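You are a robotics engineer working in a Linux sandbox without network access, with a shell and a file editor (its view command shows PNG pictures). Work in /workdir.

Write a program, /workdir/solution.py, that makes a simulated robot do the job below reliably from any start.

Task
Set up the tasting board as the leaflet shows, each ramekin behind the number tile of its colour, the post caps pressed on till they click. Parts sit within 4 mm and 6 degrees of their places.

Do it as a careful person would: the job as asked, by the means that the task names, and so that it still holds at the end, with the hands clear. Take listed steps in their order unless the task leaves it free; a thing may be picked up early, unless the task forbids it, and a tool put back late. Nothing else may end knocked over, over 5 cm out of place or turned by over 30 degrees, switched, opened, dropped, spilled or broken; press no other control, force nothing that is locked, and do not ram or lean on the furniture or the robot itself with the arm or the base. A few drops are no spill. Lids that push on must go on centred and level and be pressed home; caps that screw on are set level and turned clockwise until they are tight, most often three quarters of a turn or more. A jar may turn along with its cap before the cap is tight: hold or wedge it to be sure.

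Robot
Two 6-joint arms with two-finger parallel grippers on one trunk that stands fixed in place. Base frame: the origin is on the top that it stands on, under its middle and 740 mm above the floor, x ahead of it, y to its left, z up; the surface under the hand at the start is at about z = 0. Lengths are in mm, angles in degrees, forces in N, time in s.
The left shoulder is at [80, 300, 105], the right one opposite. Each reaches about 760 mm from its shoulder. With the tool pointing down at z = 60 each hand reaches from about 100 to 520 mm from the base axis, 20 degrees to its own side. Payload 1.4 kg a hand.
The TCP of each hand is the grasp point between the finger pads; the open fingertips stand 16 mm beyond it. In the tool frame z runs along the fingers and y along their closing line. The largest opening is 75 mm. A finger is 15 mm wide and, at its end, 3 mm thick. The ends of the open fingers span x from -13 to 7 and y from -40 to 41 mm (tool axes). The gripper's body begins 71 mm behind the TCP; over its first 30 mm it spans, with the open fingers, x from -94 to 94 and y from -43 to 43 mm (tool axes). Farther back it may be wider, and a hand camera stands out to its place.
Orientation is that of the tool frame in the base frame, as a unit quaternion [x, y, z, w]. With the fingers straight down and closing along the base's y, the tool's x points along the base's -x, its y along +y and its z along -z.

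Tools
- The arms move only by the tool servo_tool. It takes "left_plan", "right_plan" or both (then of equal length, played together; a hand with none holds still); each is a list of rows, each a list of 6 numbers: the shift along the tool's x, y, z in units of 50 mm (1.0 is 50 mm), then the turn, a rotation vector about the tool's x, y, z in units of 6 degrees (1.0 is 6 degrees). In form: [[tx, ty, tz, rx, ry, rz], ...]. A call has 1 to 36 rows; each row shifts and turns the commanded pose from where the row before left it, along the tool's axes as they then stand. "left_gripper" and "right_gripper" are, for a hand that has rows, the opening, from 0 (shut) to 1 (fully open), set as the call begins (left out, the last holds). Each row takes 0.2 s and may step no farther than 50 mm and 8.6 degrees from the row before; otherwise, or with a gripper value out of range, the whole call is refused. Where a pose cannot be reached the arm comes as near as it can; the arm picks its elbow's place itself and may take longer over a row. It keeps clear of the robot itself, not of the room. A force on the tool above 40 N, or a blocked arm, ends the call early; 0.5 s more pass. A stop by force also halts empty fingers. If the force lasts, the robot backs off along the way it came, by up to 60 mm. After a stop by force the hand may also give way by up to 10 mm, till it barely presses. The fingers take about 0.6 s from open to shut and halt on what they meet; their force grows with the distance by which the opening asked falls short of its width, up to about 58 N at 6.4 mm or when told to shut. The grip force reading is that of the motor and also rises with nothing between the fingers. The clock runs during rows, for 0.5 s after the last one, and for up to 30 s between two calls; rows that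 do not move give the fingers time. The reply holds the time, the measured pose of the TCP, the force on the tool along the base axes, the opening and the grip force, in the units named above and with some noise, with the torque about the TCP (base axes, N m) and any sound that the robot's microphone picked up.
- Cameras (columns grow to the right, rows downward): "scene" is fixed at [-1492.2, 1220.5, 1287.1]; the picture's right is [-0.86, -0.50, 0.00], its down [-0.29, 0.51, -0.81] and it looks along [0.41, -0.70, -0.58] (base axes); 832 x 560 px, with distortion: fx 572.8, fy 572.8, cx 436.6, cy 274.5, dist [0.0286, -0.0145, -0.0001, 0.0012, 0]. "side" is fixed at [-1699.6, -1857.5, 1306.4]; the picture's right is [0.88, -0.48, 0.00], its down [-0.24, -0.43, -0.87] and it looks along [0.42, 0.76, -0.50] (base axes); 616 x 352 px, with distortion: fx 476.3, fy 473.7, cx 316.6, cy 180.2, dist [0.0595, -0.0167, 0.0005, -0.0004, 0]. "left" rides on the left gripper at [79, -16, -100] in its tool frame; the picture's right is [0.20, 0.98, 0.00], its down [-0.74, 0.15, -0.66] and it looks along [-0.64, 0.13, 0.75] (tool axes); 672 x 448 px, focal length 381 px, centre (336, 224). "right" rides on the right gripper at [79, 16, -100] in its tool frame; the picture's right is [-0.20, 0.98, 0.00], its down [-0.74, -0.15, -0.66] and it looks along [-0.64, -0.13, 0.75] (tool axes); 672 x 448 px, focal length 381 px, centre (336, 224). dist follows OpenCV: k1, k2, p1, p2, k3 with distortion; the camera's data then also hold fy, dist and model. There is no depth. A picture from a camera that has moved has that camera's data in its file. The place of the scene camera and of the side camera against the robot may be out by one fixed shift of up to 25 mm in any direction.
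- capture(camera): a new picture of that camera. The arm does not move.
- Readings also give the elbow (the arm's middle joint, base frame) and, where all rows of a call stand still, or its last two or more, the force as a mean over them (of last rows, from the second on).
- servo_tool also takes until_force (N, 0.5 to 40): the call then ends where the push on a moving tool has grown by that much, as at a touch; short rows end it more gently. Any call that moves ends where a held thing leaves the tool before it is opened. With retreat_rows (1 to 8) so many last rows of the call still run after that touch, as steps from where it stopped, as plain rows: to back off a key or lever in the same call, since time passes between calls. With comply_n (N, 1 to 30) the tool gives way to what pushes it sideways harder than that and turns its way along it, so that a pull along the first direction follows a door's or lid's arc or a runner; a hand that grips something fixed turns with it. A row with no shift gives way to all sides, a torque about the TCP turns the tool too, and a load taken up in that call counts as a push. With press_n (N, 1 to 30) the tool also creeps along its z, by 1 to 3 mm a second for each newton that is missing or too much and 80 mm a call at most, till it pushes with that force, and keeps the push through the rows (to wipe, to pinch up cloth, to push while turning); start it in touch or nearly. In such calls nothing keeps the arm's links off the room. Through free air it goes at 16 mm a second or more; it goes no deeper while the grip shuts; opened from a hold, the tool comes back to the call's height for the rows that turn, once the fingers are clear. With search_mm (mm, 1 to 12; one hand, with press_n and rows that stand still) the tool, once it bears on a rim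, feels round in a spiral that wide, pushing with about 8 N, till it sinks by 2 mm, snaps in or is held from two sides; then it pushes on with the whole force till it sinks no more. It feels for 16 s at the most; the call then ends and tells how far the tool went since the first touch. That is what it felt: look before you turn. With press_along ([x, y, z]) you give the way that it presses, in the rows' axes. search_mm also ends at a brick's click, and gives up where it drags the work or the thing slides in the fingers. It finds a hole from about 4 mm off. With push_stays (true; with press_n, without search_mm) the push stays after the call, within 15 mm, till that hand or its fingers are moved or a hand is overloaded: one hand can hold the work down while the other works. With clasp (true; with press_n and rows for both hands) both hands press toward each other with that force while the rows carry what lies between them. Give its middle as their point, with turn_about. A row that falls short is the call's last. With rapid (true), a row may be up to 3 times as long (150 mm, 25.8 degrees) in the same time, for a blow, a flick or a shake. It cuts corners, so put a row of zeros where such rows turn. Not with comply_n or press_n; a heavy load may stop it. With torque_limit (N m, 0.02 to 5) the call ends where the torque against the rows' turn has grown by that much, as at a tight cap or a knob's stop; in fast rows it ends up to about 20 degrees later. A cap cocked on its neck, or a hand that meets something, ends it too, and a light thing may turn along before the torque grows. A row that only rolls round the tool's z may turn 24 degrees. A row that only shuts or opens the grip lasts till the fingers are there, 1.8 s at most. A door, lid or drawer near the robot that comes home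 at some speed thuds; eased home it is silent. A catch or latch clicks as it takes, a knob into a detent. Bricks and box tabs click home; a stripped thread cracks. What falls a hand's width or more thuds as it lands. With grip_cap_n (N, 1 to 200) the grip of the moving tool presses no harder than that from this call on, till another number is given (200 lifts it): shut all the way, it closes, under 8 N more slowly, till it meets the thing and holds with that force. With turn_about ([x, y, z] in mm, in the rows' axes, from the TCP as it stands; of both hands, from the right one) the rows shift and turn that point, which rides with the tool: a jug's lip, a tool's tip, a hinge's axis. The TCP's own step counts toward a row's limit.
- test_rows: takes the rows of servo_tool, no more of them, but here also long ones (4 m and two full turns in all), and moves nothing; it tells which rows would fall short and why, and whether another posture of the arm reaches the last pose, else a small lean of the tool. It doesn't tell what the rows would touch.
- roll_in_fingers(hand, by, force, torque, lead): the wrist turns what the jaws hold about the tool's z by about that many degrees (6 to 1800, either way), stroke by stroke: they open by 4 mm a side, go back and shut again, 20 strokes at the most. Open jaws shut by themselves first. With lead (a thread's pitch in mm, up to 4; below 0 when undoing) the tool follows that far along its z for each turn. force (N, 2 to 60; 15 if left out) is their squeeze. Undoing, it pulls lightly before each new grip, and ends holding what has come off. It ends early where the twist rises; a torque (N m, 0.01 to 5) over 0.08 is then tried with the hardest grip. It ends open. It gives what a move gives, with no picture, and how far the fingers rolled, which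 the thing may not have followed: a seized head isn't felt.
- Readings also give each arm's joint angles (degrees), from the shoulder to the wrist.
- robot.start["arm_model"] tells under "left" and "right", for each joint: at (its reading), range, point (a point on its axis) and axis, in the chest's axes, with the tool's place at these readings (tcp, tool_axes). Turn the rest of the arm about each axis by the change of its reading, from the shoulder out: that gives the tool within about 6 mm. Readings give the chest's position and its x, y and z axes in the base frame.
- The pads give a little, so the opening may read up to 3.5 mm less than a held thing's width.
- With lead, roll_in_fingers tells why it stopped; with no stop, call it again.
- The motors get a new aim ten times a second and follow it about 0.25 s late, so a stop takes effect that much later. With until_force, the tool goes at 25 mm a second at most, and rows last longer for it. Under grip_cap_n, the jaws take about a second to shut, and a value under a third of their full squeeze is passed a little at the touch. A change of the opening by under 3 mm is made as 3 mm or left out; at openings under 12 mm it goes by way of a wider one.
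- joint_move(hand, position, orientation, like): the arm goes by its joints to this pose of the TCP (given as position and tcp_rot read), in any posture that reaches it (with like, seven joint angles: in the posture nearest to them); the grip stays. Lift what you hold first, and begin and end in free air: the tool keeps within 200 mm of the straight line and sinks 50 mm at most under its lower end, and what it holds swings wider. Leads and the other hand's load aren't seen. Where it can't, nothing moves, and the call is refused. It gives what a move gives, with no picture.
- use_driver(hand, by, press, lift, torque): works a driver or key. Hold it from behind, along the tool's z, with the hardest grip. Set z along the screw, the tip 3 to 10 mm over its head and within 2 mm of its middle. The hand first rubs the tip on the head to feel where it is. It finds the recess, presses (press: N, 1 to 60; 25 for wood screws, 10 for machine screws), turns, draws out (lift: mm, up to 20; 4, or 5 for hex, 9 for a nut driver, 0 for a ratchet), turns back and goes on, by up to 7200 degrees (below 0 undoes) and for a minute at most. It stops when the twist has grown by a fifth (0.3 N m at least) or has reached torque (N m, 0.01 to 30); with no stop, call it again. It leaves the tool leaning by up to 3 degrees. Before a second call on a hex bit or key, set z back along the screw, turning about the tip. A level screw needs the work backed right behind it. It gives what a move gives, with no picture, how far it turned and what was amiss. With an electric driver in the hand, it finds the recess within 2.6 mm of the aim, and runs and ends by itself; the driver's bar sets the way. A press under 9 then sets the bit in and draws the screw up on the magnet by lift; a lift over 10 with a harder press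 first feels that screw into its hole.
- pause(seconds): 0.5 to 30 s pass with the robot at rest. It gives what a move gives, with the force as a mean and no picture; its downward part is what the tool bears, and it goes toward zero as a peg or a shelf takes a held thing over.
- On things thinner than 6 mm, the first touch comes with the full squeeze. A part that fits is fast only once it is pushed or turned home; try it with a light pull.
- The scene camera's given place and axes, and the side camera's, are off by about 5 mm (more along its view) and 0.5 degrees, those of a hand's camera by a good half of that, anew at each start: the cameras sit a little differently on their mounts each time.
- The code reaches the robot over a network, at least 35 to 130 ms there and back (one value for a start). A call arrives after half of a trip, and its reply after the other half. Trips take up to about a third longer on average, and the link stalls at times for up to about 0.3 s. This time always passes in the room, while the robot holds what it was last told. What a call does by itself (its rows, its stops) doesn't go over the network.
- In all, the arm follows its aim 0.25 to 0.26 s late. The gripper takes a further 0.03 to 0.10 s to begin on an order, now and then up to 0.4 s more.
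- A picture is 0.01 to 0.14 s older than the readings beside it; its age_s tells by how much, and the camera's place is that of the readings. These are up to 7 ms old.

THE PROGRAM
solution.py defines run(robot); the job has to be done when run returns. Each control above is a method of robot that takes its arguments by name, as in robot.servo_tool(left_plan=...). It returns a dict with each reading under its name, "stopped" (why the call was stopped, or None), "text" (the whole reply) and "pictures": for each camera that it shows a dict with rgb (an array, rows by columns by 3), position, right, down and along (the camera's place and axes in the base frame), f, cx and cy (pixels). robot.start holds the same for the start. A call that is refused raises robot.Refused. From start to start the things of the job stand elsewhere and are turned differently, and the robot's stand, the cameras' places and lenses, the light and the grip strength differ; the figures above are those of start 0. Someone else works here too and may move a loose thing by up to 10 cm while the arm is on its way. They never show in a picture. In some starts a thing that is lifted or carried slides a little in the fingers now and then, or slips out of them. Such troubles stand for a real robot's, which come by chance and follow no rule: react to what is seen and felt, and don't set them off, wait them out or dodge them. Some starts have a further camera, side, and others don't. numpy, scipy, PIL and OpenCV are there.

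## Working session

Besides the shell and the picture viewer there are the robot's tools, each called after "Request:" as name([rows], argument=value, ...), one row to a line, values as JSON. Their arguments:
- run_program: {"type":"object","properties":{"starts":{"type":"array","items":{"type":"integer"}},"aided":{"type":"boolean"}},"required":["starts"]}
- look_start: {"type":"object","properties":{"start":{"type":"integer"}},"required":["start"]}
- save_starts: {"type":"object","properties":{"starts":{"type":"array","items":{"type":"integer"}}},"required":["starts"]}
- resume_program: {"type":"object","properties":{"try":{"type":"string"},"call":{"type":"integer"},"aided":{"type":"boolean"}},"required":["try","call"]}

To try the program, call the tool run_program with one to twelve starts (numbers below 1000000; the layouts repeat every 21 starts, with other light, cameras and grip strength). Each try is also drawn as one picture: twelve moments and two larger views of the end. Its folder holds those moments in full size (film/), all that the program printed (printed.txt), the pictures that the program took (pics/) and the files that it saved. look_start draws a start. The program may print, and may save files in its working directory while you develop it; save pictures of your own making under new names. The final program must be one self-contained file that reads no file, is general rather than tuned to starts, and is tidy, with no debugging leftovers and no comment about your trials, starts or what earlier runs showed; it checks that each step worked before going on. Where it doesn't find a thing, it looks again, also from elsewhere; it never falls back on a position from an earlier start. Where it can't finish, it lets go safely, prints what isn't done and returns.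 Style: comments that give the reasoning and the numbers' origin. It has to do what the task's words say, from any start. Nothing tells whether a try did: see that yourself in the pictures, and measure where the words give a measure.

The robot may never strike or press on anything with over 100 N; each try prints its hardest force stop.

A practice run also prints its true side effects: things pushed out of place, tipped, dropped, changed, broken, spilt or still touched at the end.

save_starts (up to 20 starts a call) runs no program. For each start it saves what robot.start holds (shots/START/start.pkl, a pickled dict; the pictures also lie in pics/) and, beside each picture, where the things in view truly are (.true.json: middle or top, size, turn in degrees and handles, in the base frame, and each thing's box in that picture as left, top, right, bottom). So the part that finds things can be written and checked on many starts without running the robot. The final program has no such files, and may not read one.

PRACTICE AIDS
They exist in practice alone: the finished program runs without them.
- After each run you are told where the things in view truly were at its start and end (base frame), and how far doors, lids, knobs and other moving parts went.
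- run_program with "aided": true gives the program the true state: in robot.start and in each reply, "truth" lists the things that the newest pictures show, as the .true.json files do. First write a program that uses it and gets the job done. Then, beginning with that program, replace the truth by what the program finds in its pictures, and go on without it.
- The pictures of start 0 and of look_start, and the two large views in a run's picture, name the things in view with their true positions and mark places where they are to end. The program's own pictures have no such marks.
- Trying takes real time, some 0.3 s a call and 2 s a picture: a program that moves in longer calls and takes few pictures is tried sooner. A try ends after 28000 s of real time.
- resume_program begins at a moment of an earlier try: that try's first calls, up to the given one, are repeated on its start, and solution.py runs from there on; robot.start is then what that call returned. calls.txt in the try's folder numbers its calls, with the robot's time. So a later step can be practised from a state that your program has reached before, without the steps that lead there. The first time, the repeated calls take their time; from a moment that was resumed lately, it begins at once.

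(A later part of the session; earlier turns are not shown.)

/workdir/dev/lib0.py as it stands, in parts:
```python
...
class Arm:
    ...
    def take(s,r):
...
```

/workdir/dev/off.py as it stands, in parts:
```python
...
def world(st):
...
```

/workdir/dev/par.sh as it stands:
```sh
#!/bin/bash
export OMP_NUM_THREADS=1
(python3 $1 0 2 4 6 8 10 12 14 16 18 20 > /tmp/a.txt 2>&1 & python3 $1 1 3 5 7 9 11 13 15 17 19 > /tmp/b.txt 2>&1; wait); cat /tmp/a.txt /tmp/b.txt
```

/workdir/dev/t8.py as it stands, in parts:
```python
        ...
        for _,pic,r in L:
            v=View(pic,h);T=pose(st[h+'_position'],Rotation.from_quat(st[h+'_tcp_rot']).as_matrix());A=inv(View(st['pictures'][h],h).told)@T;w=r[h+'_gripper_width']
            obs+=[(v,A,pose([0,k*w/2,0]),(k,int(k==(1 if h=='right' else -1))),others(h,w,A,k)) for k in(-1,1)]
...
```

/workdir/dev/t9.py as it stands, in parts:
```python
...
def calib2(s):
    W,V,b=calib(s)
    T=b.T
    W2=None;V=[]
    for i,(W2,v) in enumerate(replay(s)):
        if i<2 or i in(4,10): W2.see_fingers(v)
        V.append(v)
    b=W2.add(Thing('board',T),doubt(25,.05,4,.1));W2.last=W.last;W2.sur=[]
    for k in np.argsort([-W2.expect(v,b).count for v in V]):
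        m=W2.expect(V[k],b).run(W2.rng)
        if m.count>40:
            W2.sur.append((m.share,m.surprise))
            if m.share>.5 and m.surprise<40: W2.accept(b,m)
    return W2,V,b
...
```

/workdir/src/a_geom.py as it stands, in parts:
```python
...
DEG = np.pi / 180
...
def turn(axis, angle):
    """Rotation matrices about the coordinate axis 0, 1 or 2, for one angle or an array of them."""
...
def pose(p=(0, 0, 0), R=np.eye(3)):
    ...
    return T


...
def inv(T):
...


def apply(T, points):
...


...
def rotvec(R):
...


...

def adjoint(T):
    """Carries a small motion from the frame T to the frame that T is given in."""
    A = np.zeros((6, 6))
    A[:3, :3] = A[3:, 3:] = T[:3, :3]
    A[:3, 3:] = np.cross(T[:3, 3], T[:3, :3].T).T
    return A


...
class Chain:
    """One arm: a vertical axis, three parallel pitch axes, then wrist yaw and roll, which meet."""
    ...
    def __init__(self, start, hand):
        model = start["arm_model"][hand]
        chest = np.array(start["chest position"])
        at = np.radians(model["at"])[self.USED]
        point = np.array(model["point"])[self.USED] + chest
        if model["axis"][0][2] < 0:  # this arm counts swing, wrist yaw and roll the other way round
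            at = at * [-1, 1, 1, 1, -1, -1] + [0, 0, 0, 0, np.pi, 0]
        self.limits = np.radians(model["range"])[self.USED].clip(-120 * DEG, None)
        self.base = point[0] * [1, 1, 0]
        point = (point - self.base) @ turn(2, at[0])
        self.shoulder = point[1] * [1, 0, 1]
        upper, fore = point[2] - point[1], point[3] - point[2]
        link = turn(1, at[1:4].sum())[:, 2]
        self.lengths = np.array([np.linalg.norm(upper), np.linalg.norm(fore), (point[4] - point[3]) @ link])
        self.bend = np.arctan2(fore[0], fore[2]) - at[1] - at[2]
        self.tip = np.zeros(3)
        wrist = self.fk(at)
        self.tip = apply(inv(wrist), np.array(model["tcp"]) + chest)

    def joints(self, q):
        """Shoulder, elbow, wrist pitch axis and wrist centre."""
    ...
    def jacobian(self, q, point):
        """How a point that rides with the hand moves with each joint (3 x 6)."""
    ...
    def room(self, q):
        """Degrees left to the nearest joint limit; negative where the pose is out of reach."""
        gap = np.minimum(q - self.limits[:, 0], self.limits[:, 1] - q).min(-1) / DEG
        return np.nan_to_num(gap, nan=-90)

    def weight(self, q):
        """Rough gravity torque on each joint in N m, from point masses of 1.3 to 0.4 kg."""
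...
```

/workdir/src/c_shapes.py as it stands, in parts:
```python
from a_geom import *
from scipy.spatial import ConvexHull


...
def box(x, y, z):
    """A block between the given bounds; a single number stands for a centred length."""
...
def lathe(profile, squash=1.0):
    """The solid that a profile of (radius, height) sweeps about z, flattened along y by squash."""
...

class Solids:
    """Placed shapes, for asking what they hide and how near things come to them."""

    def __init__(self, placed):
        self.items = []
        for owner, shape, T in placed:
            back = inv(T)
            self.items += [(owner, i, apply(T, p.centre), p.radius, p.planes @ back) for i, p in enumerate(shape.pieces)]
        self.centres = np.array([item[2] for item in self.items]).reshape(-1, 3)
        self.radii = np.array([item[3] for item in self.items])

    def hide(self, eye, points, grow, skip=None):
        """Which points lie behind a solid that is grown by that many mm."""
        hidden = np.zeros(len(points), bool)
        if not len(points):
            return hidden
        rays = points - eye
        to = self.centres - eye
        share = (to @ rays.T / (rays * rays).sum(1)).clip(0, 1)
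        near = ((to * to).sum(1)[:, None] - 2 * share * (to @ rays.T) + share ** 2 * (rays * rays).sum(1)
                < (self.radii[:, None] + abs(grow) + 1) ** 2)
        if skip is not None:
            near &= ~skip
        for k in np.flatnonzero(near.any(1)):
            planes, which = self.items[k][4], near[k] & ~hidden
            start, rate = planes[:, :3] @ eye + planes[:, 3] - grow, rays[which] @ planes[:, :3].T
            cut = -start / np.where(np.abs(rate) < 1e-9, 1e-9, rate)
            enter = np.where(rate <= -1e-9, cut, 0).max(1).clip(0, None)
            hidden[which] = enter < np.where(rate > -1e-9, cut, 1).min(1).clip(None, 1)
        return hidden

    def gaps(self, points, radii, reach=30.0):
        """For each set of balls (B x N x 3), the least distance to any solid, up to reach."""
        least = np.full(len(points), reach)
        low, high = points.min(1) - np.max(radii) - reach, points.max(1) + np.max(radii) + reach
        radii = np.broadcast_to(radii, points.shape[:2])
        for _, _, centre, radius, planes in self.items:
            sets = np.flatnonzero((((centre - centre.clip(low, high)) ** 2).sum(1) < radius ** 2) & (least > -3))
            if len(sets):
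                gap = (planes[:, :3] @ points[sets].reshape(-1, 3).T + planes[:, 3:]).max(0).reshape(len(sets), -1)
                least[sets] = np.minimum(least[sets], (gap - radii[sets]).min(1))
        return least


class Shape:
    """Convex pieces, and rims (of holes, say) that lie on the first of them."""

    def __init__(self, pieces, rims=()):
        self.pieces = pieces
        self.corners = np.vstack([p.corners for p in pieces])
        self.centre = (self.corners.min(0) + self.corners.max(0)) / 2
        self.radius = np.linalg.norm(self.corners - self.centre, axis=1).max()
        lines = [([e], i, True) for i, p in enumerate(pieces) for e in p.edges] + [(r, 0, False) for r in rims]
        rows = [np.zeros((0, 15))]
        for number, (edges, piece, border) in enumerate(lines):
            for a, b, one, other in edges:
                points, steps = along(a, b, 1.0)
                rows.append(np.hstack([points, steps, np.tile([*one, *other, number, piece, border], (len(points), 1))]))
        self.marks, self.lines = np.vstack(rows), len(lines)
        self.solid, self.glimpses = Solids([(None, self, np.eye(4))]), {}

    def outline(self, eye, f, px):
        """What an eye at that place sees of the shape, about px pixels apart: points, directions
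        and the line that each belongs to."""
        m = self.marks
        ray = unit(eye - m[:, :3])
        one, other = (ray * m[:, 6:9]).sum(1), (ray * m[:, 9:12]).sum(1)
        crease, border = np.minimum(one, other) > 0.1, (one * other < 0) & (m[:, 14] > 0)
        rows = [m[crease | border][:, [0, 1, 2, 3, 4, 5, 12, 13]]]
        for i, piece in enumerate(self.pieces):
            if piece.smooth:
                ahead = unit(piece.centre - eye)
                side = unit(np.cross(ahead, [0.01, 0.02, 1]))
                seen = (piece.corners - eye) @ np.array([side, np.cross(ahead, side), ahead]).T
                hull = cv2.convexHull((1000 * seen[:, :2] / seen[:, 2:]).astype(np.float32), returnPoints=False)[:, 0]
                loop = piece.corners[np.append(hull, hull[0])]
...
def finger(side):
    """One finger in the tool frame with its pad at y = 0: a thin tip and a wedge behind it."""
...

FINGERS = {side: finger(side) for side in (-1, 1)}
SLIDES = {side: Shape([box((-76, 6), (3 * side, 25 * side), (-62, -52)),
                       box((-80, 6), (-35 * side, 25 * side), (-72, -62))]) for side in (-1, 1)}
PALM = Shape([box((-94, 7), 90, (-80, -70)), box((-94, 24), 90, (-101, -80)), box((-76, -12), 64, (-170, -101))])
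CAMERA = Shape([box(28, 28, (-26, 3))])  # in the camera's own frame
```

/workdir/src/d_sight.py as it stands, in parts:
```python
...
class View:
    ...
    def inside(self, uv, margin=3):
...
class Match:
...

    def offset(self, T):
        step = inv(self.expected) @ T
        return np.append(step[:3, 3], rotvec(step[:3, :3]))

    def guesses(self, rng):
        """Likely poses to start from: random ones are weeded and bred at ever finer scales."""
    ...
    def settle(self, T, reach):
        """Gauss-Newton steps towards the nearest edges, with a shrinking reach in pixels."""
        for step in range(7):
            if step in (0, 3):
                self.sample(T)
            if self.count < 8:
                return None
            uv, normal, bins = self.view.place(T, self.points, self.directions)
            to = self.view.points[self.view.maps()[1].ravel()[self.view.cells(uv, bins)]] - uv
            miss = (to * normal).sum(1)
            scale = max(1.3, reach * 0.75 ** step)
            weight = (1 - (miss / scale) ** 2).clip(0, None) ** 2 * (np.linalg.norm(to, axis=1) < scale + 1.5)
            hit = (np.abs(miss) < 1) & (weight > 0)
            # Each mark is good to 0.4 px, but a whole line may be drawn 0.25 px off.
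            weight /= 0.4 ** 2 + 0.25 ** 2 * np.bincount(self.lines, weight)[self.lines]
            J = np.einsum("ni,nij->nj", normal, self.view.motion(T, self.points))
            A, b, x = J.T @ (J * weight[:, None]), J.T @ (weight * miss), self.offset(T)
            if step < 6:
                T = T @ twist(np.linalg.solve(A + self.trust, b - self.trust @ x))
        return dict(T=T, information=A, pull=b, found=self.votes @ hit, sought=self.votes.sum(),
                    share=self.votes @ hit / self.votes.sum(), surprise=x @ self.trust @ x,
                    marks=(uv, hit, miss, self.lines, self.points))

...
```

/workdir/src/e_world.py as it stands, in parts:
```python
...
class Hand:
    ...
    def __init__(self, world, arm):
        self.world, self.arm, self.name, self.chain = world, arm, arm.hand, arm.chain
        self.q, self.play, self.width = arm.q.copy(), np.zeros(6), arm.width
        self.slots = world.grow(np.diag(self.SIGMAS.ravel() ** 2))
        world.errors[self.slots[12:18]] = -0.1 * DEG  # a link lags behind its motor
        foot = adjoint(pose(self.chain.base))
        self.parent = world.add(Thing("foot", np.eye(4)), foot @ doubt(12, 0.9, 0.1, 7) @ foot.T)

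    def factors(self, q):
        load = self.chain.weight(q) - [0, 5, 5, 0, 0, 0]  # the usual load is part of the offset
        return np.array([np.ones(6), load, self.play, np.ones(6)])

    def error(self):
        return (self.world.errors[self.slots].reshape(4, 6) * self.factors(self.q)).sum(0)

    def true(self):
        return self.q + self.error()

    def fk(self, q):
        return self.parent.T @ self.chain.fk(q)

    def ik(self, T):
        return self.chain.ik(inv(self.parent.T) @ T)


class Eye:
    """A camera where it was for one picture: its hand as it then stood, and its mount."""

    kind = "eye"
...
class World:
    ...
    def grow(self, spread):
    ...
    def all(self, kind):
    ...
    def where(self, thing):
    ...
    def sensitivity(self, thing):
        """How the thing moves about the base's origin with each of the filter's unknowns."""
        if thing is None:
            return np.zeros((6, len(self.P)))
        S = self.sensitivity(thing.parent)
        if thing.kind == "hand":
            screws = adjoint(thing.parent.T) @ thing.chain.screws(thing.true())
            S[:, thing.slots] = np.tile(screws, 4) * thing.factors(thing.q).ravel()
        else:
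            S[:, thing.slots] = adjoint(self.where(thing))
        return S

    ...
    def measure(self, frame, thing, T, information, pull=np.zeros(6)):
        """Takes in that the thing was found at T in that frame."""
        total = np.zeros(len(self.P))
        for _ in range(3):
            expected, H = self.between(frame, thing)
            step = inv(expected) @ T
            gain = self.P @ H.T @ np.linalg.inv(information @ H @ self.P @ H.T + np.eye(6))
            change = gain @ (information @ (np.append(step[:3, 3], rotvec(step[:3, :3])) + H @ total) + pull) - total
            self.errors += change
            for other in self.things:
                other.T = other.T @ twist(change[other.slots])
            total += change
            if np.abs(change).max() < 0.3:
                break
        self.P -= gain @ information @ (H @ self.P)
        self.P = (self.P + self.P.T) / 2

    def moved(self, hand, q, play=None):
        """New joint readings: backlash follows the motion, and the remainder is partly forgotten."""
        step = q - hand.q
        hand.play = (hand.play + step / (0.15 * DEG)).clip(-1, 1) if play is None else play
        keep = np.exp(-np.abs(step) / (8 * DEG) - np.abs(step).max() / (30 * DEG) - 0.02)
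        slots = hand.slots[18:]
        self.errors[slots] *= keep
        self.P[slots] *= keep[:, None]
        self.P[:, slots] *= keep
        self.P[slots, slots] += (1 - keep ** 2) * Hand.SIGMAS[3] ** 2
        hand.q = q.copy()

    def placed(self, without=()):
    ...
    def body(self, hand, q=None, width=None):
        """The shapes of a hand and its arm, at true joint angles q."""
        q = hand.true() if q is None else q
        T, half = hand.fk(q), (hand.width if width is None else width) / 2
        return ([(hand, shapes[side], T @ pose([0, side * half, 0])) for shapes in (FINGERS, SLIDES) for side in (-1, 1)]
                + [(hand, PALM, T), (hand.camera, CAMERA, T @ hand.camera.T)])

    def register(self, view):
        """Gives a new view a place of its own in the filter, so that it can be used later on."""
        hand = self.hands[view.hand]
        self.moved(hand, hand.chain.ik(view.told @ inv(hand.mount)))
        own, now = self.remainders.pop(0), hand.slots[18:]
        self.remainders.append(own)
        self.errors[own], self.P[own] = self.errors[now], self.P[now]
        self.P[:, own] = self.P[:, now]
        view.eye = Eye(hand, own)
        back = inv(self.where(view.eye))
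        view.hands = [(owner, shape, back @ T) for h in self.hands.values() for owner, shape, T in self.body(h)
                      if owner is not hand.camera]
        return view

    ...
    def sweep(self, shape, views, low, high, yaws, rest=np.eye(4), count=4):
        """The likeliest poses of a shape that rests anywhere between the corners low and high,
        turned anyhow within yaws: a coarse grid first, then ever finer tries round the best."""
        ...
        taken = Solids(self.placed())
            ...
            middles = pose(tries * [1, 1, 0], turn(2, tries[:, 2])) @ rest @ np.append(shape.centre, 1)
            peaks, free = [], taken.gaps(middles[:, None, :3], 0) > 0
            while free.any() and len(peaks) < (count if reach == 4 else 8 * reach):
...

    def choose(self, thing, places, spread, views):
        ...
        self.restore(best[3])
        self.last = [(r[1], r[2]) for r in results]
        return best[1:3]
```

```bash
cd /workdir/src; python3 - <<'E'
import re
s=open('a_geom.py').read()
s=s.replace('''        self.tip = np.zeros(3)
''','''        self.limits[2, 0] = 12 * DEG - self.bend  # short of a straight elbow, which could flip
        self.tip = np.zeros(3)
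''')
s=s.replace('''    def fk(self, q):
        R = (turn''','''    def links(self, q):
        """The frames of upper arm, forearm and wrist link, each with z along the link."""
        angle = np.cumsum(q[..., 1:4], -1) + [0, self.bend, 0]
        return np.moveaxis(pose(self.joints(q)[..., :3, :], turn(2, q[..., :1]) @ turn(1, angle)), -3, 0)

    def fk(self, q):
        R = (turn''')
s=s.replace('''def adjoint(T):''','''def offset(A, B):
    """The small motion that takes the pose A to B, in A's axes."""
    step = inv(A) @ B
    return np.concatenate([step[..., :3, 3], rotvec(step[..., :3, :3])], -1)


def adjoint(T):''')
open('a_geom.py','w').write(s)

s=open('d_sight.py').read()
s=s.replace('''    def offset(self, T):
        step = inv(self.expected) @ T
        return np.append(step[:3, 3], rotvec(step[:3, :3]))

''','').replace("self.offset(T)","offset(self.expected, T)")
open('d_sight.py','w').write(s)

s=open('c_shapes.py').read()
a=s.index('class Solids:');b=s.index('class Shape:')
s=s[:a]+'''class Solids:
    """Placed shapes, for asking what they hide and how near things come to them."""

    def __init__(self, placed):
        centres, radii, planes = [], [], []
        for _, shape, T in placed:
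            back = inv(T)
            for piece in shape.pieces:
                centres.append(apply(T, piece.centre))
                radii.append(piece.radius)
                planes.append(np.resize(piece.planes @ back, (14, 4)))
        self.centres, self.radii = np.reshape(centres, (-1, 3)), np.array(radii)
        self.planes = np.reshape(planes, (-1, 14, 4))

    def hide(self, eye, points, grow, skip=None):
        """Which points lie behind a solid that is grown by that many mm."""
        hidden = np.zeros(len(points), bool)
        if not len(points):
            return hidden
        rays = points - eye
        to = self.centres - eye
        share = (to @ rays.T / (rays * rays).sum(1)).clip(0, 1)
        near = ((to * to).sum(1)[:, None] - 2 * share * (to @ rays.T) + share ** 2 * (rays * rays).sum(1)
                < (self.radii[:, None] + abs(grow) + 1) ** 2)
        if skip is not None:
            near &= ~skip
        for k in np.flatnonzero(near.any(1)):
            planes, which = self.planes[k], near[k] & ~hidden
            start, rate = planes[:, :3] @ eye + planes[:, 3] - grow, rays[which] @ planes[:, :3].T
            cut = -start / np.where(np.abs(rate) < 1e-9, 1e-9, rate)
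            enter = np.where(rate <= -1e-9, cut, 0).max(1).clip(0, None)
            hidden[which] = enter < np.where(rate > -1e-9, cut, 1).min(1).clip(None, 1)
        return hidden

    def gap(self, points):
        """How far each point is at least from each solid (solids x points); negative inside."""
        return (self.planes[..., :3] @ points.T + self.planes[..., 3:]).max(1)

    def gaps(self, shape, T, reach):
        """For each pose of a shape, how far it stays from all the solids, up to reach."""
        least = np.full(len(T), float(reach))
        near = self.gap(T[:, :3, :3] @ shape.centre + T[:, :3, 3]) < shape.radius + reach
        solid, which = np.nonzero(near)
        patches, middles, sizes = shape.skin
        for first in range(0, len(solid), 4000):
            batch = slice(first, first + 4000)
            planes = self.planes[solid[batch]] @ T[which[batch]]
            pair, patch = np.nonzero((planes @ middles.T).max(1) < sizes + reach)
            np.minimum.at(least, which[batch][pair], (planes[pair] @ patches[patch]).max(1).min(1))
        return least


'''+s[b:]
s=s.replace('''    def __init__(self, pieces, rims=()):
        self.pieces = pieces
''','''    def __init__(self, pieces, rims=(), step=6):
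        self.pieces, self.step = pieces, step
''')
s=s.replace('''        self.solid, self.glimpses = Solids([(None, self, np.eye(4))]), {}
''','''        self.solid, self.glimpses = Solids([(None, self, np.eye(4))]), {}

    @cached_property
    def skin(self):
        """Points of the surface in patches of 16 neighbours, with each patch's middle and radius."""
        todo, patches = [np.vstack([p.skin(self.step) for p in self.pieces])], []
        while todo:
            points = todo.pop()
            if len(points) > 16:
                points = points[np.argsort(points[:, np.ptp(points, axis=0).argmax()])]
                todo += np.split(points, [16 * ((len(points) + 31) // 32)])
            else:
                patches.append(np.resize(np.column_stack([points, np.ones(len(points))]), (16, 4)))
        middles = (np.min(patches, 1) + np.max(patches, 1)) / 2
        return np.swapaxes(patches, 1, 2), middles, np.linalg.norm(patches - middles[:, None], axis=2).max(1)
''')
s=s.replace("from scipy.spatial import ConvexHull\n","from functools import cached_property\nfrom scipy.spatial import ConvexHull\n")
a=s.index('FINGERS = ')
s=s[:a]+'''FINGERS = {side: finger(side) for side in (-1, 1)}
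SLIDES = {side: Shape([box((-76, 6), (3 * side, 25 * side), (-62, -52)),
                       box((-80, 6), (-35 * side, 25 * side), (-72, -62))], step=12) for side in (-1, 1)}
PALM = Shape([box((-94, 7), 90, (-80, -70)), box((-94, 24), 90, (-101, -80)), box((-76, -12), 64, (-195, -101)),
              box((-12, 80), 40, (-132, -110))], step=14)  # the last piece stands for the camera's stalk
CAMERA = Shape([box(28, 28, (-26, 3))], step=10)  # in the camera's own frame
LINKS = [Shape([box(x, 80, (-40, z))], step=30) for x, z in ((80, 300), ((-85, 40), 285), (80, 105))]
TRUNK = Shape([lathe([(55, 0), (55, 45)]), lathe([(22, 45), (22, 700)])])
FOOT = Shape([box(104, 104, (0, 25)), lathe([(48, 25), (48, 130)])])
'''
open('c_shapes.py','w').write(s)
E
cat > b_arm.py <<'E'
from a_geom import *


# ---------------------------------------------------------------- driving a soft arm

class Arm:
    """Drives one arm in joint space through servo_tool's rows and makes up for joint friction.

    A joint only follows once its command leads it by a certain angle. That lead is learnt for
    either direction after every free move and added to the next commands. At rest the command
    goes back to the middle between the two leads, so that the joint neither creeps nor pushes."""

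    STIFFNESS = np.array([80, 80, 80, 10, 10, 10.0])  # N m per radian, from force against sag

    def __init__(self, robot, hand):
        self.robot, self.hand = robot, hand
        self.chain = Chain(robot.start, hand)
        self.read(robot.start)
        self.aim, self.learnt = self.q.copy(), np.zeros((2, 6))
        self.settled = np.inf  # how many moves have shown where the command lies since it was lost
        self.stopped, self.text = None, ""

    def read(self, reply):
        R = Rotation.from_quat(reply[self.hand + "_tcp_rot"]).as_matrix()
        self.q = self.chain.ik(pose(reply[self.hand + "_position"], R))
        self.width = reply[self.hand + "_gripper_width"]

    def lead(self, q, way):
        """How far the command must lead each joint to move it down (-1) or up (+1), or to hold
        it (0). The shoulder's friction grows with its load."""
        friction = np.array([0.44, 0.34 + 0.15 * abs(self.chain.weight(q)[1]), 1.05, 1.3, 1.0, 0.95]) * DEG
        return way * friction + (self.learnt[0] * (1 - way) + self.learnt[1] * (1 + way)) / 2

    def send(self, aims, **more):
        """Plays commanded joint angles, one row each."""
        aims = np.clip(aims, self.chain.limits[:, 0] + DEG, self.chain.limits[:, 1] - DEG)
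        self.stopped, self.text = None, ""
        for batch in np.array_split(aims, 1 + (len(aims) - 1) // 36):
            T = self.chain.fk(np.vstack([self.aim, batch]))
            rows = offset(T[:-1], T[1:]) / np.repeat([50, 6 * DEG], 3)
            reply = self.robot.servo_tool(**{self.hand + "_plan": rows.tolist()}, **more)
            self.read(reply)
            self.aim, self.text = batch[-1], self.text + reply["text"]
            if reply["stopped"] or "out of reach" in reply["text"]:  # both put the command on the tool
                self.aim, self.settled, self.stopped = self.q.copy(), 0, reply["stopped"] or "out of reach"
                break

    def rows(self, aims, mm):
        """Splits the way through the commanded joint angles into rows of at most mm and 7 degrees."""
        out, last = [], self.aim
        for aim in aims:
            step = offset(self.chain.fk(last), self.chain.fk(aim))
            size = max(np.linalg.norm(step[:3]) / mm, np.linalg.norm(step[3:]) / (7 * DEG),
                       np.abs(aim - last).max() / (min(7, mm / 4) * DEG))
            out += list(np.linspace(last, aim, int(size) + 2)[1:])
            last = aim
        return np.array(out)

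    def follow(self, path, mm=32, free=True):
        """Moves the joint readings through path. A move that may end in touch with something
        is not free: it teaches nothing about friction, and its push stays."""
        aims, at, ways, since = [], self.q.copy(), np.zeros(6), self.q.copy()
        for q in path:
            way = np.where(np.abs(q - at) > 0.01 * DEG, np.sign(q - at), ways)
            since = np.where(way != ways, at, since)
            if not aims:  # take up most of the slack first, so that all joints set off together
                aims.append(self.aim + 0.8 * (at + self.lead(at, way) - self.aim))
            aims.append(q + self.lead(q, way))
            at, ways = q, way
        self.send(self.rows(aims + [aims[-1]] * 2 + [at + self.lead(at, 0)] * free, mm))
        if free and not self.stopped:
            far = np.abs(at - since) > 2 * DEG
            surprise = (at - self.q) * np.abs(ways)
            if self.settled < 3 and far.sum() > 2:
                self.settled += 1
                self.aim = self.aim - surprise * far / self.settled
            else:  # friction changes from place to place, so a long move tells less than a short one
                self.learnt[(ways > 0).astype(int), np.arange(6)] += surprise * np.where(far, 0.4, 1)

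    def ease(self):
        """Takes all push out of the joints."""
        self.send(self.rows([self.q + self.lead(self.q, 0)], 10))

    def push(self, point, newtons):
        """Leans on what lies under that point of the hand, with a force straight down."""
        give = self.chain.jacobian(self.q, point)[2] * -newtons / 1000 / self.STIFFNESS
        aim = self.q + give + self.lead(self.q, np.sign(give) * [0, 1, 1, 0, 0, 0])
        self.send(self.rows([aim] * 3, 4))

    def grip(self, mm, force=200):
        """Sets the opening, and waits the second that the fingers may take."""
        self.send(np.tile(self.aim, (5, 1)), grip_cap_n=force,
                  **{self.hand + "_gripper": float(np.clip(mm / 75, 0, 1))})
E
python3 - <<'E'
s=open('/workdir/src/e_world.py').read()
s=s.replace('''    def factors(self, q):
        load = self.chain.weight(q) - [0, 5, 5, 0, 0, 0]  # the usual load is part of the offset
        return np.array([np.ones(6), load, self.play, np.ones(6)])

    def error(self):
        return (self.world.errors[self.slots].reshape(4, 6) * self.factors(self.q)).sum(0)

    def true(self):
        return self.q + self.error()
''','''    def factors(self, q):
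        load = self.chain.weight(q) - [0, 5, 5, 0, 0, 0]  # the usual load is part of the offset
        return np.array([np.ones(6), load, self.play, np.ones(6)])

    def error(self, factors):
        return (self.world.errors[self.slots].reshape(4, 6) * factors).sum(0)

    def true(self):
        return self.q + self.error(self.now)

    def readings(self, path):
        """What the joints will read as they truly go through path."""
        out, at, play = [], self.true(), self.play
        for q in path:
            factors = self.factors(q - self.error(self.now))
            play = factors[2] = np.where(np.abs(q - at) > 0.02 * DEG, np.sign(q - at), play)
            out.append(np.where(np.abs(q - at) > 1e-6, q - self.error(factors), out[-1] if out else self.q))
            at = q
        return out
''')
s=s.replace('''        self.slots = world.grow(np.diag(self.SIGMAS''','''        self.now = self.factors(self.q)
        self.slots = world.grow(np.diag(self.SIGMAS''')
s=s.replace("thing.factors(thing.q).ravel()","thing.now.ravel()")
s=s.replace('''            step = inv(expected) @ T
''','').replace("(np.append(step[:3, 3], rotvec(step[:3, :3])) + H @ total)","(offset(expected, T) + H @ total)")
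s=s.replace('''    def moved(self, hand, q, play=None):''','''    def moved(self, hand, q):''').replace(".clip(-1, 1) if play is None else play",".clip(-1, 1)")
s=s.replace('''        hand.q = q.copy()
''','''        hand.q, hand.now = q.copy(), hand.factors(q)
''')
s=s.replace('''                + [(hand, PALM, T), (hand.camera, CAMERA, T @ hand.camera.T)])''','''                + [(hand, PALM, T), (hand.camera, CAMERA, T @ hand.camera.T)]
                + [(hand.parent, shape, hand.parent.T @ U) for shape, U in zip(LINKS, hand.chain.links(q))])''')
s=s.replace("if owner is not hand.camera]","if owner not in (hand.camera, hand.parent)]")
s=s.replace("taken.gaps(middles[:, None, :3], 0) > 0","(taken.gap(middles[:, :3]) > 0).all(0)")
s=s.replace('''        self.last = [(r[1], r[2]) for r in results]
''','')
open('/workdir/src/e_world.py','w').write(s)
E
cd ../dev; sed -i 's/W2.last=W.last;//' t9.py; time ./par.sh t20.py
```

```text
0 lf(46,91,0) | le 0.81() 0.00 | ra 0.96(0) 0.72 | ti 0.88(0) 0.69 | po 0.88(0) 0.29 | sp 0.87(2) 0.49 | ra 0.80(2) 0.38 | ca 1.00() 0.55
2 lf(-14,98,-1) | le 0.86() 0.72 | ra 0.96(1) 0.70 | ti 0.90(1) 0.68 | po 0.88(1) 0.49 | sp 0.88(2) 0.50 | ra 0.77(2) 0.39 | ca 0.99() 0.58
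4 lf(-10,83,1) | le 0.80() 0.76 | ra 0.94(5) 0.70 | ti 0.88(3) 0.67 | po 0.83(3) 0.44 | sp 0.78(3) 0.49 | ra 0.75(7) 0.40 | ca 0.98() 0.58
6 lf(1,94,2) | le 0.80() 0.74 | ra 0.94(0) 0.73 | ti 0.85(999) 0.65 | po 0.89(0) 0.30 | sp 0.81(2) 0.60 | ra 0.65(5) 0.47 | ca 1.00() 0.52
8 lf(-2,90,-2) | le 0.83() 0.00 | ra 0.94(0) 0.65 | ti 0.85(0) 0.59 | po 0.89(0) 0.38 | sp 0.74(2) 0.65 | ra 0.82(2) 0.36 | ca 1.00() 0.55
10 lf(-29,104,0) | le 0.75() 0.60 | ra 0.92(1) 0.62 | ti 0.87(0) 0.66 | po 0.87(2) 0.61 | sp 0.72(2) 0.48 | ra 0.66(1) 0.52 | ca 1.00() 0.58
12 lf(12,99,2) | le 0.78() 0.60 | ra 0.88(1) 0.62 | ti 0.83(0) 0.59 | po 0.82(0) 0.45 | sp 0.70(1) 0.55 | ra 0.70(5) 0.52 | ca 0.97() 0.60
14 lf(-8,92,-3) | le 0.86() 0.78 | ra 0.90(0) 0.67 | ti 0.86(999) 0.67 | po 0.88(1) 0.54 | sp 0.86(0) 0.58 | ra 0.72(1) 0.51 | ca 1.00() 0.53
16 lf(-26,116,-1) | le 0.89() 0.71 | ra 0.91(0) 0.63 | ti 0.84(0) 0.67 | po 0.86(0) 0.35 | sp 0.81(0) 0.57 | ra 0.81(5) 0.52 | ca 1.00() 0.57
18 lf(23,113,-2) | le 0.81() 0.57 | ra 0.96(0) 0.90 | ti 0.88(1) 0.67 | po 0.89(0) 0.46 | sp 0.81(1) 0.64 | ra 0.80(3) 0.49 | ca 1.00() 0.61
20 lf(-9,95,2) | le 0.81() 0.69 | ra 0.96(2) 0.76 | ti 0.91(2) 0.67 | po 0.87(4) 0.53 | sp 0.75(4) 0.60 | ra 0.76(3) 0.52 | ca 1.00() 0.56
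1 lf(9,122,3) | le 0.83() 0.74 | ra 0.92(1) 0.32 | ti 0.89(1) 0.60 | po 0.90(1) 0.62 | sp 0.79(2) 0.48 | ra 0.78(3) 0.52 | ca 1.00() 0.53
3 lf(-4,91,-2) | le 0.78() 0.74 | ra 0.95(4) 0.70 | ti 0.87(3) 0.74 | po 0.86(2) 0.39 | sp 0.71(1) 0.56 | ra 0.69(6) 0.50 | ca 0.99() 0.47
5 lf(18,98,-2) | le 0.77() 0.00 | ra 0.94(0) 0.75 | ti 0.86(999) 0.70 | po 0.87(1) 0.47 | sp 0.61(2) 0.48 | ra 0.75(3) 0.50 | ca 1.00() 0.57
7 lf(-1,122,1) | le 0.76() 0.41 | ra 0.94(2) 0.76 | ti 0.89(1) 0.68 | po 0.89(1) 0.62 | sp 0.86(2) 0.60 | ra 0.78(3) 0.41 | ca 1.00() 0.57
9 lf(15,87,-1) | le 0.78() 0.81 | ra 0.82(2) 0.55 | ti 0.83(2) 0.69 | po 0.80(2) 0.37 | sp 0.86(2) 0.63 | ra 0.75(3) 0.47 | ca 1.00() 0.59
11 lf(22,90,-3) | le 0.71() 0.00 | ra 0.95(1) 0.72 | ti 0.89(1) 0.67 | po 0.85(1) 0.43 | sp 0.71(3) 0.56 | ra 0.76(4) 0.47 | ca 1.00() 0.52
13 lf(0,78,0) | le 0.85() 0.65 | ra 0.89(1) 0.62 | ti 0.86(2) 0.54 | po 0.80(0) 0.49 | sp 0.52(0) 0.39 | ra 0.78(5) 0.52 | ca 0.99() 0.54
15 lf(9,87,0) | le 0.89() 0.00 | ra 0.97(1) 0.71 | ti 0.92(1) 0.72 | po 0.87(1) 0.59 | sp 0.88(1) 0.64 | ra 0.81(2) 0.43 | ca 1.00() 0.54
17 lf(-17,98,3) | le 0.86() 0.59 | ra 0.94(3) 0.64 | ti 0.85(2) 0.61 | po 0.80(0) 0.18 | sp 0.64(1) 0.34 | ra 0.70(7) 0.51 | ca 0.98() 0.47
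19 lf(65,106,-6) | le 0.83() 0.00 | ra 0.95(0) 0.65 | ti 0.90(1) 0.66 | po 0.87(0) 0.45 | sp 0.87(1) 0.61 | ra 0.83(3) 0.52 | ca 1.00() 0.57
real	5m18.303s
user	9m33.403s
sys	0m7.728s
```

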